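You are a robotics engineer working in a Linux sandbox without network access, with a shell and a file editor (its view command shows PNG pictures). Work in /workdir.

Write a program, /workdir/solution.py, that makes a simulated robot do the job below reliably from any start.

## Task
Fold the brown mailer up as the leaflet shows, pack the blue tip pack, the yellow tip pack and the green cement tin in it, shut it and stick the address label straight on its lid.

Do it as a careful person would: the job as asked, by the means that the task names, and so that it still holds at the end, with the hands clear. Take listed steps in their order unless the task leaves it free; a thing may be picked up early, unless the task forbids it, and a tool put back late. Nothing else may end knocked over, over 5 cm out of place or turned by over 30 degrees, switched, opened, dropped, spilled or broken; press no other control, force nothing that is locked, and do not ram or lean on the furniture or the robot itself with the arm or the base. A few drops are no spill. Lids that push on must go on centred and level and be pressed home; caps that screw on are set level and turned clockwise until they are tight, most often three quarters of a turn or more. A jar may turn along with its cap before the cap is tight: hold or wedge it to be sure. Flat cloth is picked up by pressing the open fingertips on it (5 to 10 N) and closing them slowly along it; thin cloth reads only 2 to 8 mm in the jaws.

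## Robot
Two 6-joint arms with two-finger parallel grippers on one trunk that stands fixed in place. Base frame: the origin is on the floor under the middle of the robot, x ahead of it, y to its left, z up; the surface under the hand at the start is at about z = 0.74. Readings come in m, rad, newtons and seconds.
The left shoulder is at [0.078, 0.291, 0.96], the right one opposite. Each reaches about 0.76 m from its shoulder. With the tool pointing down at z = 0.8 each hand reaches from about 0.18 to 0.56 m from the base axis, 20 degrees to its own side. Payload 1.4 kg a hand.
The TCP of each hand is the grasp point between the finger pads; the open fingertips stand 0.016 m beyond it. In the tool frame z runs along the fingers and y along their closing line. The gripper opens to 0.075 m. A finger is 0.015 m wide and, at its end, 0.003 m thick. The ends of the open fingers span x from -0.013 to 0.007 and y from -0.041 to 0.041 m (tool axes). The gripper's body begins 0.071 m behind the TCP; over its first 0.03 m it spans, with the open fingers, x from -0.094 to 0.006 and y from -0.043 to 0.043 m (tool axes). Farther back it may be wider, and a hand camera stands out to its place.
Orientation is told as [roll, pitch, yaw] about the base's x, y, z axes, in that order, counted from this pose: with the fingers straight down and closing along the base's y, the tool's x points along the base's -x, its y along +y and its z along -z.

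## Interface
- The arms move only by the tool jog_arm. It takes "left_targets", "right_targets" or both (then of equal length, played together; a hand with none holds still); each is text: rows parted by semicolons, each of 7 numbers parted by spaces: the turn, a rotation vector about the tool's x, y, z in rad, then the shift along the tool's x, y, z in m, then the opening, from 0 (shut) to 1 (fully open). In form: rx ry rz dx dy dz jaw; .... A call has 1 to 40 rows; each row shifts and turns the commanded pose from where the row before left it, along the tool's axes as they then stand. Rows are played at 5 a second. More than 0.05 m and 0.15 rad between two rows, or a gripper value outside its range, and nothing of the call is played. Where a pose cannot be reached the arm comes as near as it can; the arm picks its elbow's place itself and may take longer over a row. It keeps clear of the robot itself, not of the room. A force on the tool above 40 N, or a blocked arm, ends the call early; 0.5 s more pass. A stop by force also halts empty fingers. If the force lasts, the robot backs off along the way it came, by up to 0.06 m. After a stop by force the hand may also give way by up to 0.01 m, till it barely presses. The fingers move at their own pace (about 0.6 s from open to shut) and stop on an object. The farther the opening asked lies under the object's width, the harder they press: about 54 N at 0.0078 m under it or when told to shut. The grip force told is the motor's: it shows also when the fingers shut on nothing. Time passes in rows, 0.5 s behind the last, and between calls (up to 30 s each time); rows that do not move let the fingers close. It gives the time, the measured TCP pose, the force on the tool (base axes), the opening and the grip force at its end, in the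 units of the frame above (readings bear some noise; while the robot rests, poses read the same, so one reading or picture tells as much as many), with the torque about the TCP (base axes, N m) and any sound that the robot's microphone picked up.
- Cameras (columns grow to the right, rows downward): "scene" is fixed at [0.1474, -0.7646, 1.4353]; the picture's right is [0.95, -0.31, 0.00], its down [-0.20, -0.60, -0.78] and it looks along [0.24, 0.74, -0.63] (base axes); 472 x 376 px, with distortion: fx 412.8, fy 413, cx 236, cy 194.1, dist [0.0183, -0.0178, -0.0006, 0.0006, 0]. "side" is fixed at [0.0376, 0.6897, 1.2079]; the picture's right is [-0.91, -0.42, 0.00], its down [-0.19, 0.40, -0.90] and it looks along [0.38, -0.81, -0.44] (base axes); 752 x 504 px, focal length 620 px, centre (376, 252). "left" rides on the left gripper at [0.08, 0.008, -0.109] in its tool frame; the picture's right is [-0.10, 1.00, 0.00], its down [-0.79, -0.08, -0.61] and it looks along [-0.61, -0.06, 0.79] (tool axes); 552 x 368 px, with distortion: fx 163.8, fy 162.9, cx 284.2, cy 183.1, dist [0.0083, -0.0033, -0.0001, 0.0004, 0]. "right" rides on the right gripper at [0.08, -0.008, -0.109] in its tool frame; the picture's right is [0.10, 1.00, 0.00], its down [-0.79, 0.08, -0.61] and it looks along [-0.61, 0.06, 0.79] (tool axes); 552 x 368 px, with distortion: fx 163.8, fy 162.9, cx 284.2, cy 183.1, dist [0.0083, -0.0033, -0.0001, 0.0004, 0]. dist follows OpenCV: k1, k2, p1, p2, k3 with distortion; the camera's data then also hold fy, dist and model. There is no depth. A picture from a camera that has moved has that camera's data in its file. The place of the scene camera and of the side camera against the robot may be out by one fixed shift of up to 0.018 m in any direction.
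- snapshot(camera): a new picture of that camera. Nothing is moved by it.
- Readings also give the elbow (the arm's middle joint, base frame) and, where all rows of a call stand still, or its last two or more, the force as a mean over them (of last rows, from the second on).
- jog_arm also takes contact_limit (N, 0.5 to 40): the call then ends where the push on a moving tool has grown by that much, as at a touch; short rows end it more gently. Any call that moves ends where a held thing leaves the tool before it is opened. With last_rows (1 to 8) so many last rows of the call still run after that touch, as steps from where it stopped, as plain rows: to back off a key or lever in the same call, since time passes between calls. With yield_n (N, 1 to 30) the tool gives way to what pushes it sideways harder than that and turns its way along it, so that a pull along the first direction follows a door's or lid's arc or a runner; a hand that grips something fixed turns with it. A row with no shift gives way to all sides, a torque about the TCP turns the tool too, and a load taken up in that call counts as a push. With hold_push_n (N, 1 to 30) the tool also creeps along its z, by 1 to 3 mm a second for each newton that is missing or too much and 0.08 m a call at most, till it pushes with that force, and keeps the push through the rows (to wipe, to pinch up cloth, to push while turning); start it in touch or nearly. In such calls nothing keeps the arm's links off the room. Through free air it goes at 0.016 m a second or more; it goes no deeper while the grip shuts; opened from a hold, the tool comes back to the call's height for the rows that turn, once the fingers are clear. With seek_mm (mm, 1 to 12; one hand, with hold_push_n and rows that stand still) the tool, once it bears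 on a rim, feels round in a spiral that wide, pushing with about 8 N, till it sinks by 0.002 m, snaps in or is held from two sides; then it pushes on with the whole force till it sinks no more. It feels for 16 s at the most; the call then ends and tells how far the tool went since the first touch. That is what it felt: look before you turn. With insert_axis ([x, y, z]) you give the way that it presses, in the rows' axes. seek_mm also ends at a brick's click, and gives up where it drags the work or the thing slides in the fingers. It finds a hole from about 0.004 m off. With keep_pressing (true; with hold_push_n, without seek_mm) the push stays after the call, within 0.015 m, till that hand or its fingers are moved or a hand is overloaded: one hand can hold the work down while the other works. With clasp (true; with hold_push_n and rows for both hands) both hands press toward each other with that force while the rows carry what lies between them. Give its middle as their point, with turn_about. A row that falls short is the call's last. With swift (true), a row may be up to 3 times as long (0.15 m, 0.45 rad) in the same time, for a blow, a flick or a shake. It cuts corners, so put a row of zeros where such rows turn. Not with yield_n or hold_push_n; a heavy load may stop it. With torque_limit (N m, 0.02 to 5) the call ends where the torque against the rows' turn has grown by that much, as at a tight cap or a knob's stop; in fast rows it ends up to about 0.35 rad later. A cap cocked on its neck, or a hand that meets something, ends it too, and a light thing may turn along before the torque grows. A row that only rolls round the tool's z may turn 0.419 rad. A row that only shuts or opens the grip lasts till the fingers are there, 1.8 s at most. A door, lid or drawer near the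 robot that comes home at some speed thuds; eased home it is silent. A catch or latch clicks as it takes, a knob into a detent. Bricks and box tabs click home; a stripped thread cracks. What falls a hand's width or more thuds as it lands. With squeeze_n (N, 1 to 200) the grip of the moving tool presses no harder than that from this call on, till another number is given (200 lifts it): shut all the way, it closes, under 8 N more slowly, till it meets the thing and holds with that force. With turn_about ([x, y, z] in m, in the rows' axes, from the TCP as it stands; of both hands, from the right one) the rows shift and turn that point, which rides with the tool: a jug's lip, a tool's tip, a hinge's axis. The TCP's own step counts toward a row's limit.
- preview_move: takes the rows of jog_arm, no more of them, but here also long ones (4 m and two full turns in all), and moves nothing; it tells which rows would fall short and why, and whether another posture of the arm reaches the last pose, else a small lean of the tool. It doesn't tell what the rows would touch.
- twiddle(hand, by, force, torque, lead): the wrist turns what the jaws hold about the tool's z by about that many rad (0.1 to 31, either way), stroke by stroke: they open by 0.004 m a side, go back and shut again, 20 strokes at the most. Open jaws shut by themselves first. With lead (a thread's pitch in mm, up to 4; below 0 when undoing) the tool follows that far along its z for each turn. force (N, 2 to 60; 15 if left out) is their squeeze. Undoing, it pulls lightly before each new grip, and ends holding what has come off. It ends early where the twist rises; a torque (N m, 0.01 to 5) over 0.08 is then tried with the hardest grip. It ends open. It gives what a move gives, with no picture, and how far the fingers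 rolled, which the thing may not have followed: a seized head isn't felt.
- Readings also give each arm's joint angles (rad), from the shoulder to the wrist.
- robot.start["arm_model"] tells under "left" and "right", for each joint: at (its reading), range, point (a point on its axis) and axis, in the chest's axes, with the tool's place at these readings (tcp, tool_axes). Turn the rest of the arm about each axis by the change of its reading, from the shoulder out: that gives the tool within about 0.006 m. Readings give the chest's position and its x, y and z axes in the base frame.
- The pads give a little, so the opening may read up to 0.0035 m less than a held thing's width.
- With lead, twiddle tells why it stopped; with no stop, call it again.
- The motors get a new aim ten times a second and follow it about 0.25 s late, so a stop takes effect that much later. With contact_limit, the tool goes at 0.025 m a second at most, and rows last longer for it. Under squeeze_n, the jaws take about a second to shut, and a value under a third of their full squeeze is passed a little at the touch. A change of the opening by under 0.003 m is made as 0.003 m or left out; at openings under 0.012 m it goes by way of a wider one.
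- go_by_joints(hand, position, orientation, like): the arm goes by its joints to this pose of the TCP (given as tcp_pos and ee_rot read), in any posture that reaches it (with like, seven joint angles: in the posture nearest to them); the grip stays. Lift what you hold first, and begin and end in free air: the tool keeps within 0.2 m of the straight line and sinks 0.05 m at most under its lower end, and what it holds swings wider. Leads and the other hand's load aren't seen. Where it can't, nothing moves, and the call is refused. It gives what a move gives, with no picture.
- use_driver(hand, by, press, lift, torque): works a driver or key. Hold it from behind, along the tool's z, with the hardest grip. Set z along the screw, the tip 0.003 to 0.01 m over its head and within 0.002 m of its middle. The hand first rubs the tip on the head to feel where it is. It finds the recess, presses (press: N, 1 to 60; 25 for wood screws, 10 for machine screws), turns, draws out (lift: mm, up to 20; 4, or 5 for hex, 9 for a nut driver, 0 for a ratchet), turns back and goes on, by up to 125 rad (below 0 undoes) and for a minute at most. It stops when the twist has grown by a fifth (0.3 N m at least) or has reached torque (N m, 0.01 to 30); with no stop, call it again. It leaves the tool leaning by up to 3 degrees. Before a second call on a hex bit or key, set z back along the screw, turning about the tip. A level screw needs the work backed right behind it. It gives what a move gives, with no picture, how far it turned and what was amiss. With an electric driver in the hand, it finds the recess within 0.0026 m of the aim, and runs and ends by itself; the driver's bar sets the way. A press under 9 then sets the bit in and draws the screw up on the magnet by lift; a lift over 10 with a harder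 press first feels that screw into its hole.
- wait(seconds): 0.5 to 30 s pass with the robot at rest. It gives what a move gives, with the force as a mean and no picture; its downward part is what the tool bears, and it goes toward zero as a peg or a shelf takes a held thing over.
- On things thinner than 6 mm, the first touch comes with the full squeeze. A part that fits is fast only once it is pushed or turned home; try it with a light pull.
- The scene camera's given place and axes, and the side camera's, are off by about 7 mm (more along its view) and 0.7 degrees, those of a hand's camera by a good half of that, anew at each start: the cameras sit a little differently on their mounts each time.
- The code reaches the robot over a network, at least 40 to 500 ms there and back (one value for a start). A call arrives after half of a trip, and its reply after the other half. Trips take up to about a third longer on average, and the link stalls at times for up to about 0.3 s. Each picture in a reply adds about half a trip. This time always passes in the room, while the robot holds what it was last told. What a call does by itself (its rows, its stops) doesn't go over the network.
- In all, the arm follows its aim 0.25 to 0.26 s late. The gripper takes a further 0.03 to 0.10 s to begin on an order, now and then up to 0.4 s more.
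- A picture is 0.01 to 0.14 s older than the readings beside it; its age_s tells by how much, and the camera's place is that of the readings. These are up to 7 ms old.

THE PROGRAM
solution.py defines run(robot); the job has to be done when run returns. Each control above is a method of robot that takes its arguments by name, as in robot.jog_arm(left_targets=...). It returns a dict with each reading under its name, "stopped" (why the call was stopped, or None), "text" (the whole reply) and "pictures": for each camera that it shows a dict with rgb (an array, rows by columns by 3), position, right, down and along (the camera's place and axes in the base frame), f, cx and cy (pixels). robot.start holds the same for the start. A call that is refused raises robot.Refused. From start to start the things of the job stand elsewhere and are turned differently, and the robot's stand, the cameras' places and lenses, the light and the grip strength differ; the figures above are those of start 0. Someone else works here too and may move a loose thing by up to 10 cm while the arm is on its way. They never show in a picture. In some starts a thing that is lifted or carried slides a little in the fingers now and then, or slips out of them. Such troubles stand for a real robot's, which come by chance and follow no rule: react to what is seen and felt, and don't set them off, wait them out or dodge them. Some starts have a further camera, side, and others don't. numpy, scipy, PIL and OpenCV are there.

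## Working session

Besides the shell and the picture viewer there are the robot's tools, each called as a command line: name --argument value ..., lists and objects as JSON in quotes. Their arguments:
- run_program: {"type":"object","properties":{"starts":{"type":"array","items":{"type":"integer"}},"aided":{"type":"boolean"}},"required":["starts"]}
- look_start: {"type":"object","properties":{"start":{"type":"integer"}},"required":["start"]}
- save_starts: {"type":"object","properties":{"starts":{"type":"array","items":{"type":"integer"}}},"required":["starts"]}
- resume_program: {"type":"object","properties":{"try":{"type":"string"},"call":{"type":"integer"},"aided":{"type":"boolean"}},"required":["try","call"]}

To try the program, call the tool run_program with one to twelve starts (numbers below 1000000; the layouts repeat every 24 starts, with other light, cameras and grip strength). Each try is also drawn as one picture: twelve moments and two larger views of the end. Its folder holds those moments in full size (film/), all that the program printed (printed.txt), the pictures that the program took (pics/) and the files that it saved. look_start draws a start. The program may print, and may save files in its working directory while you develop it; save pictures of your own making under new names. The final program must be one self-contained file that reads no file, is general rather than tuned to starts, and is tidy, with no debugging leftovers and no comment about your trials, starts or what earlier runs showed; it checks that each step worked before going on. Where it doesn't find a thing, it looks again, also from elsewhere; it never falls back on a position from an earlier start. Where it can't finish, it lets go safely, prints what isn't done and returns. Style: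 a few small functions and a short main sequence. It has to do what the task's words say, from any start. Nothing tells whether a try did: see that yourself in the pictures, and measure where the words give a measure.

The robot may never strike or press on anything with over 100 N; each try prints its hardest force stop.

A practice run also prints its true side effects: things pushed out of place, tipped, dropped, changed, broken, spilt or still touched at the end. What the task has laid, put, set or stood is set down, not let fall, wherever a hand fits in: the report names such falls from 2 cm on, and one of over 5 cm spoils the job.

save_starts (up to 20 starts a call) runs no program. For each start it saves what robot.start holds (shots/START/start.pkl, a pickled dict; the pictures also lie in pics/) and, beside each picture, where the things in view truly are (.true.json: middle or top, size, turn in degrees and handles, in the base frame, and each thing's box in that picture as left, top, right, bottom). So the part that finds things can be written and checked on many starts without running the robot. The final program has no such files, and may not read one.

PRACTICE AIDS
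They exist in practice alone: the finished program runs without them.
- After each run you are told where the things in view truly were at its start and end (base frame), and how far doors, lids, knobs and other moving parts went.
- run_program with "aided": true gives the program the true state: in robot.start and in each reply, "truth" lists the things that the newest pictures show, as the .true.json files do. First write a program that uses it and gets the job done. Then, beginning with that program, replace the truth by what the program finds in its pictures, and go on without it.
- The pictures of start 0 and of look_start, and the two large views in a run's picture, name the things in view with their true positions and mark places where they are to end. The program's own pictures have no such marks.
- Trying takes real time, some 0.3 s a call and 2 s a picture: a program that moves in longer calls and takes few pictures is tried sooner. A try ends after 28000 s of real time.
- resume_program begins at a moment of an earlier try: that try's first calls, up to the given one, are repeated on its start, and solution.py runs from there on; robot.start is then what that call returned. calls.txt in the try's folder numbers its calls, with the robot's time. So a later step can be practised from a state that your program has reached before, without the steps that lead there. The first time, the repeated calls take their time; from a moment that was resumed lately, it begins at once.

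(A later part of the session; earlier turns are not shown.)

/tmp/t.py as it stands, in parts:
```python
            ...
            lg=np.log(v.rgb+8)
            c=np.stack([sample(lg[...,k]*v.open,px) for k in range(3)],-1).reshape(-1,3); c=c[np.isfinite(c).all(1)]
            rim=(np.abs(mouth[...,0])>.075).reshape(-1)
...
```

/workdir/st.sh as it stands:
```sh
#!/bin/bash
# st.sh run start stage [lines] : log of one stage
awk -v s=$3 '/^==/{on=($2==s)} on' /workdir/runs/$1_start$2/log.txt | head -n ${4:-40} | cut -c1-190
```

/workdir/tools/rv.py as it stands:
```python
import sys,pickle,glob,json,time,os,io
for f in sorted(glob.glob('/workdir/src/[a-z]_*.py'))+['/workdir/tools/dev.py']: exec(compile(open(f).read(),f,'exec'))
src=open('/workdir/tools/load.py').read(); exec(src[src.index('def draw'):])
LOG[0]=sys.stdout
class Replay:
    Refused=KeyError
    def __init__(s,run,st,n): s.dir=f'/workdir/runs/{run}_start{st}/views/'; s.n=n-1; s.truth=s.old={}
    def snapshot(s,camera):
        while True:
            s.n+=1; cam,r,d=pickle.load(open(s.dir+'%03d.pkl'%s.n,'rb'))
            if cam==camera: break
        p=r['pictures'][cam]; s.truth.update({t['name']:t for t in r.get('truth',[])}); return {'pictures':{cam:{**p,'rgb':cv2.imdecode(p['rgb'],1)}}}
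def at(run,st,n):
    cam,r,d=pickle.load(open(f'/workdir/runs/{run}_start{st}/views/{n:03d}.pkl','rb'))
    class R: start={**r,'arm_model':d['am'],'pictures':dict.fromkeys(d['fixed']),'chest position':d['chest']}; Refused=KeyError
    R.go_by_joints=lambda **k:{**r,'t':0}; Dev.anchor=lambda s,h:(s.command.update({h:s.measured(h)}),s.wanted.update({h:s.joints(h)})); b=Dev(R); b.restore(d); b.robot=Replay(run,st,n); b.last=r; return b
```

```bash
cd /workdir && sed -n 71,135p src/d_see.py | cut -c1-170; sed -i 's/lg\[...,k\]\*v.open/lg[...,k]/' /tmp/t.py; python3 /tmp/t.py | cut -d' ' -f1,3- | sed 's/a0.*g0 [-.0-9]*//'
```

```text
class View:
    """A picture and its camera. error is the part of the estimate that places the camera."""

    def __init__(self, name, picture, error, arm=None, q=None, effort=0):
        self.name, self.error, self.arm, self.q, self.effort = name, error, arm, q, effort
        self.given = np.array(picture['position']), exp(log(np.c_[picture['right'], picture['down'], picture['along']]))
        self.lens = np.array([[picture['f'], 0, picture['cx']], [0, picture.get('fy', picture['f']), picture['cy']], [0, 0, 1]])
        self.dist, self.f = np.array(picture.get('dist', np.zeros(5)), float), picture['f']
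        self.rgb = balanced(picture['rgb'])
        self.grey = self.rgb.mean(2)
        self.red = self.rgb[..., 0] - self.rgb[..., 2]
        self.brown = cv2.GaussianBlur(self.red / (3 * self.grey + 1), (0, 0), .7)
        self.wobble = np.repeat([.0006, .0025], 3) * (1 + 3 * np.any(effort) if arm else .3)
        self.jitter = np.zeros(6)
        self.locate()

    def locate(self):
        """Places the camera by the present estimate."""
        position, R = self.given
        if self.arm:
            (read, T0), (tcp, T) = self.arm.chain(self.q)[:2], self.arm.true(self.q, self.effort)[:2]
            position, R = tcp + T @ ((position - read) @ T0 + self.error[12:15]), T @ exp(self.error[15:]) @ T0.T @ R
        else:
            position, R = position + self.error[:3], exp(self.error[3:]) @ R
        self.position, self.R = position + self.jitter[:3], exp(self.jitter[3:]) @ R

    def sensitivity(self):
        """The camera's shift and turn for a change in each of its errors."""
        columns, position, R = [], self.position, self.R
        for change in np.eye(len(self.error)) * 1e-5:
            self.error += change
            self.locate()
            self.error -= change
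            columns.append(np.r_[self.position - position, log(self.R @ R.T)] / 1e-5)
        self.locate()
        return np.array(columns).T

    def project(self, points):
        """Pixels of points; those behind the camera land far outside the picture."""
        seen = (points - self.position) @ self.R
        x, y = (seen[..., k] / np.maximum(seen[..., 2], 1e-4) for k in (0, 1))
        (k1, k2, p1, p2, k3), r = self.dist, np.minimum(x * x + y * y, 5 if self.arm else 1)
        gain = 1 + r * (k1 + r * (k2 + r * k3))
        bent = np.stack([x * gain + 2 * p1 * x * y + p2 * (r + 2 * x * x), y * gain + p1 * (r + 2 * y * y) + 2 * p2 * x * y], -1)
        return np.where(seen[..., 2:] > .02, bent * self.lens.diagonal()[:2] + self.lens[:2, 2], -1e4)

    def mask(self, centres, radii):
        """Marks what the robot's spheres and its stand hide, and sorts a grid of rays into card and not card."""
        step = round(self.grey.shape[1] / 140)
        pixels = np.stack(np.meshgrid(*(np.arange(0, n, step) for n in self.grey.shape[::-1])), -1)
        rays = unit(np.c_[cv2.undistortPoints(pixels.reshape(-1, 1, 2).astype(float), self.lens, self.dist)[:, 0],
                          np.ones(pixels.size // 2)])
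        seen = (centres - self.position) @ self.R
        far = norm(seen, axis=1)
        cone = np.sqrt(np.maximum(1 - ((radii + .003) / far) ** 2, 0)) + (far < radii + .02)
        ahead, _, sink = self.R @ rays.T * [[1], [1], [-1]]
        stand = (sink > 0) & ((.162 - self.position[0]) * sink > (self.position[2] - .84) * ahead) & bool(self.arm)
        hidden = ((rays @ unit(seen).T > cone).any(1) | stand).reshape(pixels.shape[:2]).astype(np.float32)
        hidden = cv2.warpAffine(hidden, np.eye(2, 3) * step, self.grey.shape[::-1]) > .3
        self.open = np.where(hidden | ((self.grey < 42) & (self.brown < .09)), np.nan, 1).astype(np.float32)
        votes = np.nan_to_num(np.clip((self.brown - .075) / .02, -1, 1) * self.open)[::step, ::step].ravel()
        self.rays, self.votes = rays[votes != 0], votes[votes != 0]

    def overlap(self, solid):
        """How much more card than background the picture shows where the mailer should be."""
54 blue in: b    blue 0.059 0.034 green 0.000 0.000 yel 0.006 0.000 old 0.011
54 blue in: b    blue 0.057 0.036 green 0.000 0.000 yel 0.006 0.000 old 0.016
55 yellow in: y    blue 0.000 0.000 green 0.000 0.000 yel 0.103 0.073 old 0.090
55 green in: yg   blue 0.000 0.000 green 0.113 0.079 yel 0.101 0.068 old 0.083
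55 blue in: yg   blue 0.000 0.000 green 0.112 0.082 yel 0.102 0.070 old 0.000
56 blue in: b    blue 0.067 0.032 green 0.000 0.000 yel 0.001 0.000 old 0.014
56 blue in: b    blue 0.066 0.033 green 0.000 0.000 yel 0.003 0.000 old 0.012
57 blue in: b    blue 0.072 0.042 green 0.000 0.000 yel 0.000 0.000 old 0.026
57 blue in: b    blue 0.075 0.042 green 0.000 0.000 yel 0.000 0.000 old 0.026
58 blue in: b    blue 0.065 0.042 green 0.000 0.000 yel 0.003 0.000 old 0.007
58 blue in: b    blue 0.065 0.042 green 0.000 0.000 yel 0.002 0.000 old 0.003
59 blue in: b    blue 0.077 0.058 green 0.000 0.000 yel 0.001 0.000 old 0.010
59 blue in: b    blue 0.081 0.059 green 0.000 0.000 yel 0.000 0.000 old 0.006
60 blue in: b    blue 0.076 0.053 green 0.000 0.000 yel 0.008 0.000 old 0.037
60 green in: bg   blue 0.076 0.043 green 0.110 0.068 yel 0.007 0.000 old 0.061
60 yellow in: byg  blue 0.023 0.004 green 0.067 0.037 yel 0.102 0.077 old 0.105
61 blue in: b    blue 0.067 0.040 green 0.000 0.000 yel 0.001 0.000 old 0.000
61 blue in: b    blue 0.069 0.044 green 0.000 0.000 yel 0.000 0.000 old 0.001
62 blue in: b    blue 0.077 0.043 green 0.000 0.000 yel 0.003 0.000 old 0.045
62 yellow in: by   blue 0.062 0.035 green 0.000 0.000 yel 0.086 0.058 old 0.072
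62 green in: by   blue 0.068 0.035 green 0.000 0.000 yel 0.085 0.060 old 0.000
63 blue in: b    blue 0.083 0.055 green 0.000 0.000 yel 0.000 0.000 old 0.008
63 blue in: b    blue 0.078 0.058 green 0.000 0.000 yel 0.000 0.000 old 0.010
64 blue in: b    blue 0.081 0.052 green 0.000 0.000 yel 0.003 0.000 old 0.025
64 blue in: b    blue 0.075 0.052 green 0.000 0.000 yel 0.003 0.000 old 0.028
65 blue in: b    blue 0.082 0.060 green 0.000 0.000 yel 0.002 0.000 old 0.047
65 green in: bg   blue 0.081 0.061 green 0.100 0.060 yel 0.000 0.000 old 0.092
65 yellow in: bg   blue 0.079 0.057 green 0.101 0.060 yel 0.001 0.000 old 0.000
65 yellow in: byg  blue 0.032 0.018 green 0.047 0.019 yel 0.088 0.065 old 0.089
```

```bash
cd /workdir && cat src/g_place.py; ./st.sh 122 58 14 22 | tail -10; grep -h "found btp" runs/122*/log.txt | awk '{printf "%s ",$3}'
```

```text
# ---------------------------------------------------------------- making room

MIDWAY = np.array([.395, -.01, -90])
FLOOR = np.array([(u, v, 0) for u, v in product((-.04, 0, .04), np.arange(-.05, .28, .04))])
FINGER_ROOM = [('front', (.17, -.09, 0)), ('front', (.13, -.135, 0))] + [
    (f'{side} {name}', (s * u, v, z)) for side, s in SIDES.items() for name, u, v, z in
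    [('outer', .275, -.015, 0), ('outer', .275, .015, 0), ('back ear', .173, .09, 0), ('back ear', .215, .095, .06), ('wing', .23, 0, .07)]]
HANDLES = [(0, 'outer', .135, 0), (0, 'back ear', .118, .09), (0, 'front ear', .118, -.09), (.2, 'base', .07, 0), (.25, 'back', .07, .09)]


def leaning(tilt, yaw=0):
    """Tool axes with the jaws level and the fingers pointing down and ahead."""
    return turn(Z, yaw) @ turn(U, tilt) @ axes(-Z, -V)


def laid_at(places, points):
    """Points of the mailer when it lies at some places."""
    return np.concatenate([points @ R.T + t for R, t in starmap(placed, places)])


def lack(room, need):
    return max(1 - room / need, 0)


class Placer(Handler):
    def shift(self, name, goal, square=False):
        """Slides an item to a place with two fingertips on its top; with square, it is turned to lie fore and aft."""
        def ways():
            (centre, yaw), (R, t) = self.place_of(name), self.pose
            out = unit((centre - (self.arms['left'].foot - t) @ R) * [1, 1, 0])
            heading, spin = deg(np.arctan2(-out[0], out[1])), (-yaw % 180 - 90) * (square and name != TIN)
            start, end = (p * [1, 1, 0] - .008 * out + Z * SIZES[name][2] for p in (centre, (goal - t) @ R))
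            pull = 2 * unit(end - start) - 5 * Z
            return [(tilt / 300 + abs(swing) / 200 + (1 - share) * abs(spin) / 200,
                     [Aim(start, leaning(tilt, heading + swing), .022, pull, HEEL),
                      Aim(end, leaning(min(tilt, 25) if square else tilt, heading + swing + share * spin), .022, pull, HEEL)])
                    for tilt, swing, share in product((5, 20, 35, 45, 50, 55), (-30, -15, 0, 15, 30), (1, .5, 0))]
        best = self.rank('left', ways(), [{}], [name, 'leaflet'])[0]
        self.trace('pair', best, best)
        self.approach('left', ways()[best.index][1][0].by(Z * .045), look=False)
        self.sight('left', name)
        start, end = ways()[best.index][1]
        self.move(left=[start.by(Z * h, force=NONE) for h in (.008, .004, .001)] + [start.but(force=-5 * Z), start, end], step=.015, push=3)
        self.leave('left')
        self.things[name] = self.things[name].moved(*goal[:2], self.things[name].yaw)
        self.locate(name)

    def carried_to(self, aim, place):
        """Aims that ride with the mailer from where it lies to a place."""
        R, t = self.pose
        return [aim.moved(R.T @ T, (s - t) @ R) for T, s in starmap(placed, np.linspace(self.state[POSE], place, 4))]

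    def slide(self, place):
        """Drags the mailer to a place with the fingertips of both hands on its lid if it is shut, else on its flat parts."""
        flat, options = [name for name, (R, _) in fold(self.angles).items() if R[2, 2] > .997], {}
        for hand, s in SIDES.items():
            if 'lid' in self.locked:
                stands = self.stands(hand, [(0, (s * .072, v)) for v in (-.025, 0, .025)], height=LID)
            else:
                stands = self.stands(hand, [(cost, (s * u, v)) for cost, name, u, v in HANDLES if name in flat or f'{hand} {name}' in flat])
            options[hand] = [(cost, self.carried_to(aim.but(force=-7 * Z), place)[::3]) for cost, (aim,) in stands]
        chosen = self.pair(*(self.rank(hand, options[hand], [{}], ['lid'], keep=60) for hand in HANDS))
        aims = {hand: options[hand][k][1][0] for hand, k in zip(HANDS, chosen)}
        for hand in HANDS:
            self.touch_down(hand, aims[hand], push=3)
        ways = {hand: self.carried_to(aim, place) for hand, aim in aims.items()}
        self.move(step=.01, push=3, **{hand: [b.but(force=b.force + 3 * unit(b.p - a.p)) for a, b in zip(way, way[1:])] + way[-1:]
                                       for hand, way in ways.items()})
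        self.move(**{hand: way[-1].by((way[-1].p - self.felt(hand).p) * [1, 1, 0]) for hand, way in ways.items()})
        self.state[POSE] = place
        for hand in HANDS:
            self.leave(hand)
        self.unsettle(.006, 2)
        self.look(*HANDS, 'scene')

    def take_wall(self, hand):
        """Takes a finished side wall between the fingers."""
        grip = Aim([SIDES[hand] * .095, -.01, .05], leaning(29))
        self.pinch(hand, grip, high=.016)
        return grip

    def take_ear(self, hand):
        """Pinches an ear that stands on the flat back wall."""
        grips = [Aim([SIDES[hand] * .095, .092, .028], leaning(tilt), force=-1.5 * Z) for tilt in range(10, 31, 5)]
        grip = grips[self.pick(hand, [(k / 50, [grip]) for k, grip in enumerate(grips)], [{}], [hand + ' back ear'])]
        self.pinch(hand, grip)
        return grip

    def tow(self, place):
        """Draws the mailer to a place by a finished side wall, or else by an ear."""
        hand = 'left' if self.state[POSE][1] > place[1] and ('left outer' in self.locked or not self.locked) else 'right'
        self.park(OTHER[hand])
        self.move(**{hand: self.carried_to((self.take_wall if self.locked else self.take_ear)(hand), place)}, step=.01)
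        self.state[POSE] = place
        self.let_go(hand, back=.08)
        self.unsettle(.006, 2)
        self.look(hand, 'scene')

    def bring(self, place):
        """Moves the mailer toward a place, by at most a moderate turn."""
        way = place - self.state[POSE]
        standing = 'lid' not in self.locked and min(self.angles['left outer'], self.angles['right outer']) > 20
        (self.tow if standing else self.slide)(self.state[POSE] + way / np.ceil(abs(way[2]) / 32 + .01))

    def shape(self):
        """Points all over the mailer as it is folded now, and points where the fingers will still need room."""
        solid = Solid((np.eye(3), NONE), self.angles)
        rim = apply(solid.turns[RIM_PANEL], RIM_POINT) + solid.shifts[RIM_PANEL]
        floor = FLOOR[FLOOR[:, 1] < (1 if self.angles['back'] < 30 else .05)]
        return np.vstack([rim[::2], floor]), np.array([point for name, point in FINGER_ROOM if self.angles[name] < 30])

    def crowding(self, places, sheet, fingers):
        """What it costs to move the mailer through some places and to work on it at the last one; also the items in the way."""
        points = np.vstack([laid_at(places, sheet), laid_at(places[-1:], fingers)])
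        room, feeder = {name: self.things[name].gaps(points).min() for name in ITEMS}, self.blocks()['feeder'].gaps(points)
        blocking = [name for name in ITEMS if room[name] < .003 and name not in self.stuck]
        cost = sum(.3 if name in blocking else .04 * lack(room[name], .015) + 40 * max(-room[name], 0) for name in ITEMS)
        cost += lack(feeder.min(), .01) + .5 * lack(feeder[-len(fingers):].min(), .045)
        cost += 20 * (max(points[:, 0].max() - self.depth, 0) + max(self.edge - .03 - points[:, 0].min(), 0))
        return cost, blocking

    def plan(self, fuss, sheet, fingers):
        """Chooses the working place, and the places on the way there. Gives also the items that have to make way."""
        def awkward(home):
            room = laid_at([home], fingers)
            return (fuss * abs(home - MIDWAY) @ [1, 1, .005]
                    + 50 * (max(self.edge - room[:, 0].min(), 0) + max(room[:, 1].max() - self.brink, 0)))

        def swept(path):
            return np.vstack([np.linspace(a, b, 8) for a, b in zip([here, *path], path)])
        here, crowding = self.state[POSE].copy(), partial(self.crowding, sheet=sheet, fingers=fingers)
        homes = np.array(list(product(np.arange(.395, .466, .01), np.arange(-.12, .111, .01), range(-100, -79, 5))))
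        homes = sorted(homes, key=lambda home: awkward(home) + crowding([home])[0])[:12]
        detours = list(product((-.03, 0, .03), (-.06, -.03, 0, .03), (-10, 0, 10)))
        paths = [path for home in homes for path in [[home]] + [[(here + home) / 2 + detour, home] for detour in detours]]
        path = min(paths, key=lambda path: awkward(path[-1]) + crowding(swept(path))[0] + .04 * len(path)
                   + .5 * separation(np.array([here, *path[:-1]]), np.array(path)).sum())
        return path, swept(path), crowding(swept(path))[1]

    def refuges(self, name, needed, near, square=False):
        """The places near another one to which an item can be slid, clear of some points; the best comes first."""
        def cost(goal):
            way = [item.moved(*p) for p in np.linspace([*item.centre[:2], yaw], [*goal[:2], 0 if square else yaw], 6)[1:]]
            corners = way[-1].corners()
            return (norm(goal - near) + lack(way[-1].gaps(needed).min(), .015) + .3 * lack(way[-1].gaps(others).min(), .025)
                    + lack(min(block.gaps(np.vstack([lying, others])).min() for block in way) + .01, .012)
                    + 50 * (max(self.edge - corners[:, 0].min(), 0) + max(corners[:, 1].max() - self.brink, 0) + max(goal[0] - self.depth, 0)))
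        item, lying = self.things[name], laid_at([self.state[POSE]], self.shape()[0])
        yaw = (item.yaw + 90) % 180 - 90
        others = np.vstack([thing.corners() for other, thing in self.things.items() if other != name])
        goals = near + [(dx, dy, 0) for dx, dy in product(np.arange(-.15, .151, .015), repeat=2)]
        costs = np.array([cost(goal) for goal in goals])
        return list(goals[costs.argsort()][:(costs < .7).sum()])

    def survey(self):
        """Finds the things, and notes how far the table and the free room are known to reach."""
        for name in (LABEL, *ITEMS):
            self.locate(name)
        sheet = laid_at([self.state[POSE]], self.shape()[0])
        points = np.vstack([sheet, *(self.things[name].corners() for name in ITEMS)])
        self.edge, self.brink = points[:, 0].min() - .002, points[:, 1].max() + .02
        self.depth = max(self.depth, sheet[:, 0].max())

    def lay_out(self, fuss=2.5):
        """Slides the mailer to a working place where both hands get at it, and the items out of its way.
        The more fuss, the more trouble is taken for the very best place."""
        self.stuck, self.fuss, (sheet, fingers) = set(), fuss, self.shape()
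        for _ in range(10):
            path, places, blocking = self.plan(fuss, sheet, fingers)
            self.trace('plan', np.round(path, 3), blocking)
            self.home, needed = path[-1], np.vstack([laid_at(places[::-2], sheet), laid_at(path[-1:], fingers)])
            goals = blocking and self.refuges(blocking[0], needed, self.things[blocking[0]].centre)
            if goals:
                self.shift(blocking[0], goals[0])
            elif blocking:
                self.stuck.add(blocking[0])
            elif separation(self.state[POSE], self.home) > .012:
                self.bring(path[0])
            else:
                return
        raise Failed('there is no room for the mailer')

    def settle(self, play=.025):
        """Brings the mailer back if it is off its working place; after a mishap, the items are looked for again."""
        if self.locked:
            for _ in range(4):
                if separation(self.state[POSE], self.home) > play:
                    self.bring(self.home)
        elif self.attempt or separation(self.state[POSE], self.home) > play:
            for name in ITEMS:
                self.locate(name)
            if separation(self.state[POSE], self.home) > play or self.crowding([self.state[POSE]], *self.shape())[1]:
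                self.lay_out(self.fuss)
  look 419 lrsS q0.93 n708 [394 -14] -89.8 err[-1 0] 0.3 
  pair 26 0 0.55 [126 90 11 200] 0.44 [238 123 171 175] [105]
  inside blue tip pack 0.002815315315315315
  found btp 0.21 [114 63] 176 err [-279 110] -4.2
  pair 12 12 0.67 [45 -70 8 91] 0.67 [45 -70 8 91] [99]
  NOTE 425 left hand out of reach, approached as far as the arm can: row 12 (row 12: the arm would meet the robot's body; short by 0.014 m and 0.07 rad)
  anchor 426 left [0 1 0] 0.9
  anchor 427 right [0 0 0] 2.3
  FAILED 427 a move was cut short: out of reach
  look 433 lrsS q0.94 n726 [393 -13] -89.8 err[-1 0] 0.4 
0.45 0.48 0.45 0.40 0.60 0.63 0.50 0.70 0.50 0.69 0.61 0.61 0.58 0.61 0.48 0.68 0.48 0.66 0.49 0.59 0.65 0.58 0.63 0.25 0.42 0.20 0.53 0.48 0.41 0.59 0.30 0.41 0.31 0.31 0.58 0.37 0.41 0.51 0.21 0.23 0.24 0.28 0.39 0.47 0.40 0.19 0.24 0.25 0.29 0.34 0.43 0.33 0.38 0.32 0.42 0.50 0.15 0.25 0.23 0.22 0.46 0.57 0.58 0.51 0.54 0.58 0.45 0.51 0.56 0.16 0.25 0.23 0.18 0.43 0.54 0.49 
```

```bash
cd /workdir && cat src/e_move.py
```

```text
# ---------------------------------------------------------------- moving

NONE = np.zeros(3)
DOWN = np.diag([-1., 1, -1])
HEEL, TOE, PALM = TIP + .006 * U, TIP - .006 * U, np.array([.006, 0, -.057])
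OTHER = {'left': 'right', 'right': 'left'}
FINGERS = np.flatnonzero(HAND[:, 2] > -.045)
TIPS = np.flatnonzero(HAND[:, 2] > -.01)
Option = namedtuple('Option', 'index grade cost true told margins')


class Failed(Exception):
    """A step did not work out."""


class Aim:
    """Where a point of a hand is to be in the mailer's frame, and the force it is to exert there.
    With finger -1 or 1, the point rides on that finger."""

    def __init__(self, p, R, jaw=0., force=NONE, point=TIP, finger=0):
        self.p, self.R, self.jaw, self.force = np.array(p, float), R, jaw, np.array(force, float)
        self.point, self.finger = point, finger

    @property
    def spot(self):
        return self.point + V * self.finger * self.jaw / 2

    @property
    def tcp(self):
        return self.p - self.R @ self.spot

    def but(self, **changes):
        return Aim(**{**vars(self), **changes})

    def by(self, shift, **changes):
        return self.but(p=self.p + shift, **changes)

    def on(self, point, finger=0):
        """The same pose, told by another point of the hand."""
        same = self.but(point=point, finger=finger)
        return same.by(self.tcp - same.tcp)

    def moved(self, R, t):
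        return self.but(p=R @ self.p + t, R=R @ self.R, force=R @ self.force)

    def turned(self, point, axis, degrees):
        R = turn(axis, degrees)
        return self.moved(R, point - R @ point)

    def toward(self, end, step, push):
        """Aims on the straight way to another one, at most a step and a change of force apart."""
        start = self.on(end.point, end.finger)
        spin = log(start.R.T @ end.R)
        n = int(max(norm(end.p - start.p) / step, norm(spin) / .1, norm(end.force - start.force) / push,
                    abs(end.jaw - start.jaw) / .02) - 1e-6) + 1
        return [Aim(start.p + (end.p - start.p) * k, start.R @ exp(spin * k), start.jaw + (end.jaw - start.jaw) * k,
                    start.force + (end.force - start.force) * k, end.point, end.finger) for k in np.arange(1, n + 1) / n]


def stepped(start, way):
    """The poses from a start along a way, each within one row of the one before."""
    poses = [start]
    for p, R, jaw in way:
        p0, R0, _ = poses[-1]
        spin = log(R0.T @ R)
        n = int(max(norm(p - p0) / .048, norm(spin) / .145)) + 1
        poses += [(p0 + (p - p0) * k, R0 @ exp(spin * k), jaw) for k in np.arange(1, n + 1) / n]
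    return poses


def row(before, after):
    (p0, R0, _), (p, R, jaw) = before, after
    return ' '.join(f'{x:.6f}' for x in (*log(R0.T @ R), *(p - p0) @ R0, min(jaw / OPEN, 1)))


def graded(margins, ample):
    """A score for margins: the worst one counts most, and none counts beyond what is ample."""
    share = np.minimum(margins / ample, 1)
    return share.min(-1) + .1 * share.mean(-1)


class Mover:
    """Drives the soft arms. It needs arms, pose (the mailer's frame), angles and blocks."""
    AMPLE = np.array([.2, .01, .01, .01, .02])

    def __init__(self, robot):
        self.robot, self.last, self.clicks = robot, robot.start, 0
        self.command, self.goal, self.wanted, self.loads = {}, {}, {}, {}

    def joints(self, hand):
        return np.array(self.last[hand + '_joint angles'])[JOINTS]

    def measured(self, hand):
        """The tool's pose as it is read, and the opening last asked for."""
        R = Rotation.from_euler('xyz', self.last[hand + '_ee_rot']).as_matrix() @ DOWN
        return np.array(self.last[hand + '_tcp_pos']), R, self.goal[hand].jaw if hand in self.goal else OPEN

    def anchor(self, hand):
        """Tells a hand to be where it is. Rows are relative, and after a stop it is not known just where they start from."""
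        with suppress(self.robot.Refused):
            self.robot.go_by_joints(hand=hand, position=self.last[hand + '_tcp_pos'], orientation=self.last[hand + '_ee_rot'],
                                    like=self.last[hand + '_joint angles'])
        self.command[hand], self.wanted[hand] = self.measured(hand), self.joints(hand)

    def resume(self, *hands):
        """Takes the aims up from where the hands are."""
        for hand in hands:
            self.anchor(hand)
            self.goal[hand] = Aim(*self.arms[hand].true(self.joints(hand))[:2], self.command[hand][2], point=NONE)

    def astray(self, hand):
        """Whether a free hand is not where it is told to be."""
        return abs(self.joints(hand) - self.arms[hand].joints(*self.command[hand][:2])).max() > .025

    def aim(self, hand):
        """The hand's last aim."""
        R, t = self.pose
        return self.goal[hand].moved(R.T, -R.T @ t)

    def felt(self, hand):
        """The last aim as it came true: where the hand has got to and what force it exerts."""
        arm, goal, q = self.arms[hand], self.goal[hand], self.joints(hand)
        give = arm.effort(np.tile(q, (3, 1)), np.eye(3), goal.spot).T / (GAIN * FRICTION)[:, None]
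        force = goal.force + np.linalg.lstsq(give, (self.wanted[hand] - q) / FRICTION, rcond=None)[0]
        tcp, R = arm.true(q, arm.effort(q, force, goal.spot))[:2]
        return goal.but(p=tcp + R @ goal.spot, R=R, force=force).moved(self.pose[0].T, -self.pose[0].T @ self.pose[1])

    def solve(self, hand, aims):
        """Readings and joint torques for aims."""
        R, t = self.pose
        tcp, axes_, force, spot = (np.array([getattr(a, k) for a in aims]) for k in ('tcp', 'R', 'force', 'spot'))
        q, effort = self.arms[hand].readings(tcp @ R.T + t, R @ axes_, force @ R.T, spot)
        return q, effort * bearable(effort)[:, None]

    def holding(self, hand):
        return self.goal[hand].force[2] < -12

    def width(self, hand):
        return self.last[hand + '_width']

    def move(self, step=.02, push=6, squeeze=None, brace=False, **ways):
        """Takes one hand or both along straight lines through their aims.
        With brace, the hand that holds the mailer down pushes back as hard as the other one pushes."""
        paths, plans = {}, {}
        for hand, way in ways.items():
            paths[hand] = aims = [self.aim(hand)]
            for end in way if isinstance(way, list) else [way]:
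                aims += aims[-1].toward(end, step, push)
            if brace and self.holding(OTHER[hand]):
                hold = self.aim(OTHER[hand])
                paths[OTHER[hand]] = [hold.but(force=[*-.8 * a.force[:2], hold.force[2]]) for a in aims]
        for hand, aims in paths.items():
            q, effort = self.solve(hand, aims)
            if self.arms[hand].slack(q[1:]).min() < -.3:
                raise Failed(f'the {hand} hand cannot reach')
            rub, commands = np.zeros(6), []
            for change, command in zip(np.diff(q, axis=0), (q + effort / GAIN)[1:]):
                rub = np.where(abs(change) > 5e-4 if hand in ways else False, np.sign(change) * FRICTION, rub)
                commands.append(command + rub)
            plans[hand] = commands, [a.jaw for a in aims[1:]], q[-1], aims[-1]
        self.play(plans, **{'squeeze_n': squeeze} if squeeze else {})

    def play(self, plans, **limits):
        """Sends joint commands as poses of the tool."""
        ways = {}
        for hand, (commands, jaws, self.wanted[hand], end) in plans.items():
            arm, self.goal[hand] = self.arms[hand], end.moved(*self.pose)
            commands = np.clip(commands, np.maximum(arm.low + .02, [-9, -9, CRANK + .24, -9, -9, -9]), arm.high - .02)
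            ways[hand] = list(zip(*arm.chain(commands)[:2], jaws))
        while ways:
            ways = self.send(ways, limits)

    def send(self, ways, limits):
        """Makes one call, and gives what is left of the ways. Card that slides out of the jaws only interrupts them."""
        ways = {hand: stepped(self.command[hand], way) for hand, way in ways.items()}
        count = max(map(len, ways.values()))
        ways = {hand: (way + way[-1:] * count)[:count] for hand, way in ways.items()}
        self.last = self.robot.jog_arm(**{hand + '_targets': ';'.join(map(row, way, way[1:41])) for hand, way in ways.items()}, **limits)
        self.clicks += self.last['text'].count('click')
        trouble = self.last['stopped'] or ('out of reach' if 'out of reach' in self.last['text'] else '')
        slipped = re.search(r'row (\d+).*left the tool', trouble)
        if slipped and not self.loads:
            told, wanted = self.command, dict(self.wanted)
            self.command = {hand: self.measured(hand) for hand in HANDS}
            for hand in set(HANDS) - set(ways):
                self.send({hand: [told[hand]]}, limits)
            for hand in ways:
                self.anchor(hand)
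            self.wanted = wanted
            return {hand: way[int(slipped[1]):] for hand, way in ways.items()}
        if trouble:
            self.resume(*HANDS)
            raise Failed(f'a move was cut short: {trouble}')
        self.command.update({hand: way[:41][-1] for hand, way in ways.items()})
        return {hand: way[41:] for hand, way in ways.items() if count > 41}

    def follow(self, hand, at, marks, limit=10, steer=.5):
        """Tracks the aims at(mark) of a fold, and learns on the way how hard the card resists."""
        ahead = lambda m: unit(at(m + .5).p - at(m - .5).p)
        along, across = 0, NONE
        for before, mark in zip(marks, marks[1:]):
            self.move(**{hand: [at(m).but(force=at(m).force + along * ahead(m) + across) for m in ((before + mark) / 2, mark)]},
                      brace=True)
            extra = self.felt(hand).force - at(mark).force
            self.trace('step', hand, mark)
            if norm(extra) > limit:
                raise Failed('the card is jammed')
            along = extra @ ahead(mark)
            across = steer * (extra - along * ahead(mark))

    # ---- finding room for the hands

    def margins(self, hand, q, jaws, states, touch=()):
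        """For readings [..., step, joint]: the margins to joint ends, table, stand, card and other things."""
        R, t = self.pose
        centres, radii = self.arms[hand].balls(q, jaws)
        local, n = (centres - t) @ R, len(HAND)
        working = np.r_[FINGERS, n + len(LINKS):len(radii)]
        card = np.full(q.shape[:-1], 1.)
        for k, state in enumerate(states):
            step = k if len(states) > 1 else slice(None)
            for name, gaps in card_gaps(local[..., step, :, :], radii, {**self.angles, **state}).items():
                card[..., step] = np.minimum(card[..., step], np.delete(gaps, working if name in touch else [], -1).min(-1))
        things = np.min([(block.gaps(centres) - radii).min(-1) for name, block in self.blocks().items() if name not in touch], 0)
        return np.stack([self.arms[hand].slack(q), np.delete(centres[..., 2] - radii, TIPS, -1).min(-1) - TABLE,
                         (np.maximum(centres[..., :n, 0] - .17, centres[..., :n, 2] - .85) - radii[:n]).min(-1),
                         card, things], -1)

    def rank(self, hand, options, states, touch=(), keep=12, least=0):
        """The best of some options, each a cost and a list of aims: score, aims, true and commanded spheres."""
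        arm, (costs, ways) = self.arms[hand], zip(*options)
        q, effort = (x.reshape(len(ways), -1, 6) for x in self.solve(hand, [a for way in ways for a in way]))
        able = np.flatnonzero(np.minimum(arm.slack(q), arm.slack(q + effort / GAIN) + .1).min(1) > least)
        if not len(able):
            raise Failed(f'the {hand} hand cannot reach')
        jaws = np.array([[a.jaw for a in way] for way in ways])
        steps = np.arange(max(len(states), q.shape[1])) % q.shape[1]
        margins = self.margins(hand, q[able][:, steps], jaws[able][:, steps], states, touch).min(1)
        grades, costs = graded(margins, self.AMPLE), np.array(costs)[able]
        return [Option(k, grades[i], costs[i], arm.balls(q[k], jaws[k]), arm.balls((q + effort / GAIN)[k], OPEN), margins[i])
                for i in np.argsort(costs - grades)[:keep] for k in [able[i]]]

    def pair(self, first, second):
        """The indices of the two ranked options, one for each hand, that go best together."""
        def score(a, b, gap=1.):
            return min(a.grade, b.grade, 1.1 * (gap - .015) / .025) + .1 * (a.grade + b.grade) - a.cost - b.cost
        best = -np.inf, None, None
        for a, b in sorted(product(first, second), key=lambda both: -score(*both))[:8000]:
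            if score(a, b) <= best[0]:
                break
            gap = gap_between(a.told, b.told).min()
            if score(a, b, gap) > best[0]:
                best = max(best, (score(a, b, min(gap, gap_between(a.true, b.true).min())), a, b), key=lambda found: found[0])
        a, b = best[1:]
        self.trace('pair', a, b)
        return a.index, b.index

    def travel(self, hand, aim):
        """Takes a hand through free air to an aim, and sees that it gets there."""
        for _ in range(2):
            if self.astray(hand):
                self.trace('astray', hand)
                self.resume(hand)
            self.route(hand, aim)
            if not self.astray(hand):
                break

    def route(self, hand, aim):
        """Goes to an aim by the joints and around what is in the way. The hand leans if it cannot reach."""
        arm, other, (R, t) = self.arms[hand], OTHER[hand], self.pose
        across = np.cross(aim.p + (t - arm.foot) @ R, Z)
        aims = [aim.turned(aim.p, across, lean).but(force=NONE) for lean in range(0, 25, 3)]
        ends = self.solve(hand, aims)[0]
        choice = np.minimum(arm.slack(ends), -.02).argmax()
        start, end, aim = self.wanted[hand], ends[choice], aims[choice]
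        if arm.slack(end) < -.2:
            raise Failed(f'the {hand} hand cannot reach')
        blocked = [self.arms[other].balls(q, OPEN) for q in (self.joints(other), self.arms[other].joints(*self.command[other][:2]))]
        random, share = np.random.default_rng(0), np.linspace(0, 1, 7)[:, None]
        for count, spread in (1, 0), (40, .3), (150, .6):
            vias = start + (end - start) * np.array([[.3], [.7]]) + spread * np.array([.6, .7, .7, 1, 1, 1]) * (
                random.normal(size=(count, 1, 6)) + .4 * random.normal(size=(count, 2, 6)))
            nodes = np.concatenate([np.tile(start, (count, 1, 1)), vias, np.tile(end, (count, 1, 1))], 1)
            q = (nodes[:, :-1, None] + np.diff(nodes, axis=1)[:, :, None] * share).reshape(count, -1, 6)
            balls = arm.balls(q, OPEN)
            gap = np.minimum(*(gap_between(balls, b) for b in blocked)) - .01
            low = (balls[0][..., 2] - balls[1]).min(-1) - TABLE
            margins = np.dstack([self.margins(hand, q, aim.jaw, [{}]), gap, low])
            ample = np.array([.1, .03, .02, .03, .04, .03, .035])
            tips = balls[0][..., :1, :]
            need = np.minimum(*(margins[0, k] + .1 * norm(tips - tips[0, k], axis=-1) for k in (0, -1)))
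            need = np.minimum(need, ample * [0, 1, 1, 1, 1, 1, 1])
            lack = np.maximum((need - margins) / np.maximum(need, ample / 3), .1).max(1)
            best = (lack.max(1) + .03 * abs(np.diff(nodes, axis=1)).max(2).sum(1)).argmin()
            if lack[best].max() < .2:
                break
        self.trace('travel', hand, count, lack[best], margins[best])
        commands = [q for a, b in zip(nodes[best], nodes[best, 1:]) for q in np.linspace(a, b, int(abs(b - a).max() / .11) + 2)[1:]]
        jaws = np.where(np.arange(len(commands)) < len(commands) // 3, self.goal[hand].jaw, aim.jaw)
        self.play({hand: (commands, jaws, end, aim)})
```

```bash
cd /workdir && for s in 55 62 65; do ./st.sh 122 $s 16 9 | cut -c1-150; done; grep -n "^45[123] \|^ *45[123]" runs/122_start55/calls.txt | cut -c1-600 | tail -3; cat src/f_hand.py
```

```text
== 16 pack blue tip pack call 430 t 678.7
  found btp 0.60 [738 273] 151 err [2 0] -0.4
  pair 66 66 0.21 [21 80 31 511] 0.21 [21 80 31 511] [99]
  found btp 0.63 [736 274] 152 err [0 1] 0.2
  found btp 0.50 [739 272] 152 err [2 0] 0.7
  pair 66 66 0.21 [21 79 31 511] 0.21 [21 79 31 511] [99]
  found btp 0.70 [737 271] 152 err [0 -2] 0.2
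  found btp 0.50 [738 273] 151 err [2 0] -0.7
  pair 66 66 0.21 [21 81 30 510] 0.21 [21 81 30 510] [99]
== 16 pack green cement tin call 461 t 838.2
  found gct 0.53 [759 342] 0 err [-1 0] -9.7
  pair 81 81 0.18 [6 63 34 351] 0.18 [6 63 34 351] [99]
  found gct 0.40 [756 343] 0 err [-4 1] -9.7
  NOTE 468 stopped in row 12 (left hand): the force on the tool passed its limit at 40 N (the readings are from after the stop); the commanded pose is
  anchor 469 left [0 1 1] 1.0
  anchor 470 right [0 0 0] 2.1
  FAILED 470 a move was cut short: stopped in row 12 (left hand): the force on the tool passed its limit at 40 N (the readings are from after the stop
  look 476 lrsS q0.94 n681 [405 0] -87.6 err[1 -1] 0.7 
== 16 pack yellow tip pack call 448 t 834.8
  found ytp 0.53 [755 346] -0 err [2 0] -0.4
  pair 66 66 0.23 [21 63 37 450] 0.23 [21 63 37 450] [99]
  found ytp 0.50 [753 347] 1 err [0 1] 0.6
  NOTE 455 stopped in row 13 (left hand): the force on the tool passed its limit at 40 N (the readings are from after the stop); the commanded pose is
  anchor 456 left [-1 0 0] 1.1
  anchor 457 right [0 0 0] 2.2
  FAILED 457 a move was cut short: stopped in row 13 (left hand): the force on the tool passed its limit at 40 N (the readings are from after the stop
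  look 463 lrsS q0.93 n755 [404 -6] -88.3 err[1 0] -0.4 
451:451 717.7 s snapshot
452:452 717.8 s snapshot
453:453 721.3 s jog_arm


# ---------------------------------------------------------------- handling

SURVEY = [(.38, .12, .91, 15, -25, 0), (.43, .16, .87, 35, -35, 30), (.49, .06, .88, 18, 0, 40), (.36, -.04, .87, 10, 0, 90),
          (.33, .07, .88, 0, 0, -30), (.4, .03, .87, 8, 0, -90), (.47, -.06, .87, 30, 10, -40), (.36, .05, .87, 38, 30, -20)]
LOOKOUTS = [(.36, .3, .95, 35, 0, 0), (.25, .25, .95, 0, 0, 60), (.45, .2, .97, 50, 20, 0)]
LENS, FOCUS = np.array([.08, 0, -.109]), np.array([.01, 0, .1])
Load = namedtuple('Load', 'grip low high')


def pointing(out, tilt, roll):
    """Tool axes with the fingers tilted from straight down toward a level direction; unrolled, the camera is behind them."""
    return axes(out * np.sin(rad(tilt)) - Z * np.cos(rad(tilt)), -out) @ turn(Z, roll)


class Handler(Watcher):
    """Moves that all steps share."""
    keeper = None

    def hover(self, hand, x, y, z, tilt, swing=0, roll=0, jaw=OPEN):
        """Travels to a place given for the left hand, or to its mirror image for the right one."""
        (R, t), arm = self.pose, self.arms[hand]
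        place = np.array([x, y * arm.side, z])
        out = turn(Z, swing * arm.side) @ unit((place - arm.foot) * [1, 1, 0])
        self.travel(hand, Aim(place, pointing(out, tilt, roll * arm.side), jaw).moved(R.T, -R.T @ t))

    def leave(self, hand):
        """Takes a pressing hand off its work."""
        if self.goal[hand].force.any():
            slack = self.aim(hand).but(force=NONE)
            self.move(**{hand: [slack, slack.by(Z * .01), slack.by(unit(Z - slack.R[:, 2]) * .05)]})

    def park(self, *hands):
        """Puts hands up on their own sides."""
        for hand in hands:
            self.leave(hand)
            if norm(self.goal[hand].tcp - [.3, .3 * self.arms[hand].side, .97]) > .03:
                self.hover(hand, .3, .3, .97, 17, jaw=self.goal[hand].jaw)

    def approach(self, hand, aim, look=True):
        """Travels to an aim, once the other hand has made room for it, and sees that the mailer is still there."""
        other = OTHER[hand]
        there = self.arms[hand].balls(self.solve(hand, [aim])[0][0], aim.jaw)
        busy = self.goal[other].force.any() or self.goal[other].jaw == 0
        if not busy and gap_between(there, self.arms[other].balls(self.joints(other), OPEN)) < .04:
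            self.park(other)
        self.leave(hand)
        self.travel(hand, aim)
        if look and self.look(hand) > .018:
            raise Failed('the mailer has moved')

    def touch_down(self, hand, aim, push=6, look=True):
        """Comes down gently on an aim, and presses."""
        self.approach(hand, aim.by(Z * .045), look)
        self.move(**{hand: [aim.by(Z * h, force=NONE) for h in (.008, .004, .001, -.001)] + [aim.but(force=aim.force * Z)]}, push=push)

    def grasped(self, hand, low=.0008, high=.005):
        self.trace('pinch', hand)
        if not low < self.width(hand) < high:
            raise Failed(f'the {hand} hand missed its grip')

    def pinch(self, hand, aim, way=None, high=.005):
        """Comes in along the fingers, or from another way, and shuts them on card."""
        aim = aim.on(TIP).but(force=NONE, jaw=.03)
        self.approach(hand, aim.by(-aim.R[:, 2] * .055 if way is None else way))
        self.move(**{hand: [aim, aim.but(jaw=0)]}, step=.012, squeeze=200)
        self.grasped(hand, high=high)
        if norm(self.felt(hand).p - aim.p) > .016:
            raise Failed(f'the {hand} hand has run into the card')

    def let_go(self, hand, jaw=.03, back=.055, up=0.):
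        aim = self.felt(hand).on(TIP).but(force=NONE)
        self.move(**{hand: [aim, aim.but(jaw=jaw), aim.by(Z * up - aim.R[:, 2] * back, jaw=jaw)]})

    def steady(self, hand):
        """Sees that a hand that holds the mailer has not slipped off it."""
        self.trace('steady', hand)
        if self.felt(hand).p[2] < self.aim(hand).p[2] - .01:
            raise Failed(f'the {hand} hand has slipped off')

    def carries(self, hand):
        """Whether a hand still has the thing that it took."""
        if hand in self.loads and not self.loads[hand].low < self.width(hand) < self.loads[hand].high:
            self.unload(hand)
        return hand in self.loads

    def unload(self, hand):
        del self.loads[hand]
        self.arms[hand].load = np.zeros((0, 4))

    def back_off(self):
        """Frees the hands from whatever they touch but do not carry, and parks them. One that keeps the mailer in shape stays."""
        hands = [hand for hand in HANDS if hand != self.keeper]
        for hand in sorted(hands, key=self.holding):
            with suppress(Failed):
                if self.carries(hand):
                    self.move(**{hand: self.felt(hand).by(Z * .04, force=NONE)})
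                elif self.felt(hand).tcp[2] < .21:
                    self.let_go(hand, np.clip(self.width(hand) + .01, .025, OPEN))
        for hand in sorted(hands, key=lambda hand: -self.felt(hand).tcp[2]):
            with suppress(Failed):
                self.park(hand)

    def put_back(self):
        """Sets what the hands still carry down where they took it."""
        self.keeper = None
        for hand in filter(self.carries, HANDS):
            grip = self.loads[hand].grip.moved(self.pose[0].T, -self.pose[0].T @ self.pose[1])
            with suppress(Failed):
                self.approach(hand, grip.by(Z * .05), look=False)
                self.move(**{hand: grip}, step=.008)
                self.unload(hand)
        self.back_off()

    def stands(self, hand, spots, brace=NONE, height=CARD):
        """Ways for a hand to press the mailer down with both fingertips, each as hard as the soft arm may."""
        arm, (R, t) = self.arms[hand], self.pose
        costs, aims = [], []
        for (cost, spot), tilt, swing, flip in product(spots, (12, 28, 42), range(-120, 121, 30), (0, 180)):
            out = turn(Z, swing) @ unit(((t - arm.foot) @ R + [*spot, 0]) * [1, 1, 0])
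            costs.append(cost)
            aims.append(Aim([*spot, height], pointing(out, tilt, flip), .03, brace - 25 * Z, TOE if flip else HEEL))
        q = self.solve(hand, aims)[0]
        forces = np.maximum(25 * np.minimum(*(bearable(arm.effort(q, R @ f - 25 * Z)) for f in (NONE, 1.3 * brace))), 13)
        slacks = arm.slack(self.solve(hand, [aim.by(Z * .05) for aim in aims])[0])
        return [(cost + (25 - f) / 40, [aim.but(force=brace - f * Z)])
                for cost, aim, f, slack in zip(costs, aims, forces, slacks) if slack > -.05]

    def team(self, hand, options, states, touch, spots, brace=NONE):
        """Picks one of the options for a hand's work, and has the other hand hold the mailer down for it."""
        other = OTHER[hand]
        work = self.rank(hand, options, states, touch, keep=40)
        stands = self.stands(other, spots, brace)
        held = self.aim(other).but(force=brace + self.aim(other).force * Z)
        if self.holding(other):
            stands += [(cost - .25, [held]) for cost, spot in spots if norm(held.p[:2] - spot) < .015]
        choice, stand = self.pair(work, self.rank(other, stands, states, keep=400))
        if stands[stand][1][0] is not held:
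            self.leave(hand)
            self.touch_down(other, stands[stand][1][0])
        return choice

    def pick(self, hand, options, states, touch, later=None):
        """Picks one of the options for a hand's work next to the other hand, which may go to a later aim meanwhile."""
        beside = [self.aim(OTHER[hand])] + [later or self.aim(OTHER[hand])] * (len(options[0][1]) - 1)
        other = self.rank(OTHER[hand], [(0, beside)], [{}], least=-np.inf)[0]._replace(grade=1.1)
        return self.pair(self.rank(hand, options, states, touch, keep=40), [other])[0]

    def watch(self, hand, point, normal):
        """Brings a hand's camera near to a face, as squarely as the hand can get at it."""
        arm, (R, t) = self.arms[hand], self.pose
        out, options = unit((point + (t - arm.foot) @ R) * [1, 1, 0]), []
        for tilt, swing, roll in product((5, 15, 25, 35, 45), (-30, 0, 30), range(-120, 121, 30)):
            aim = Aim(point, pointing(turn(Z, swing) @ out, tilt, roll), OPEN, point=FOCUS)
            options.append((1 + unit(aim.R @ (FOCUS - LENS)) @ normal, [aim]))
        self.approach(hand, options[self.pick(hand, options, [{}], [])][1][0], look=False)

    def check(self, name, expected, least, **spans):
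        """Looks whether a crease that has just been bent has stayed so."""
        self.angles[name] = expected
        self.look(*HANDS, 'scene', spans={**spans, name: (0, expected + 20)})
        if self.angles[name] < least:
            raise Failed(f'the {name} has not stayed up')

    def persist(self, step, *creases, tries=4):
        """Runs a step. If it fails, the hands back off, look at the creases in question and try again."""
        for self.attempt in range(tries):
            try:
                return step()
            except Failed as trouble:
                if self.attempt == tries - 1:
                    raise
                print(f'Trying again, as {trouble}.')
            self.back_off()
            for _ in range(2):
                with suppress(Failed):
                    self.look(*HANDS, *self.fixed, spans={name: (0, 110) for name in creases if name not in self.locked})

    def calibrate(self):
        """Finds the flat blank, and learns the errors of arms and cameras from pictures of it."""
        self.forget()
        views = [self.view(name) for name in (*HANDS, *self.fixed)]
        self.search(views, range(-180, 180, 30))
        self.state[POSE][2] = (self.state[POSE][2] + 270) % 360 - 270
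        self.unsettle(.02, 4)
        for hand in HANDS:
            self.park(OTHER[hand])
            for place in SURVEY:
                self.hover(hand, *place)
                views.append(self.view(hand))
            self.sight_fingers([view for view in views if view.name == hand])
        self.park('right')
        met = self.refine(views, (2, 1.5, 1, .5, .25, .1, 0, 0))
        self.trace('look', views, met)
        if met < .8:
            raise Failed('the flat mailer is not to be made out')

    def locate(self, name):
        """Finds a thing with all cameras, if need be from other places."""
        hand = 'right' if name == LABEL else 'left'
        for place in LOOKOUTS:
            with suppress(Failed):
                return self.find(name, [self.view(camera) for camera in (hand, *self.fixed)])
            self.hover(hand, *place)
        self.find(name, [self.view(hand)])

    def sight(self, hand, name):
        """Looks at a thing from near by, and sees that it is still where it was."""
        before, view = self.things[name], self.view(hand)
        self.find(name, [view, self.view('scene')], view)
        if norm(self.things[name].centre - before.centre) > .02:
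            raise Failed(f'the {name} has moved')

    def place_of(self, name):
        """A thing's middle and turn in the mailer's frame."""
        (R, t), thing = self.pose, self.things[name]
        return (thing.centre - t) @ R, thing.yaw - self.state[POSE][2]
```

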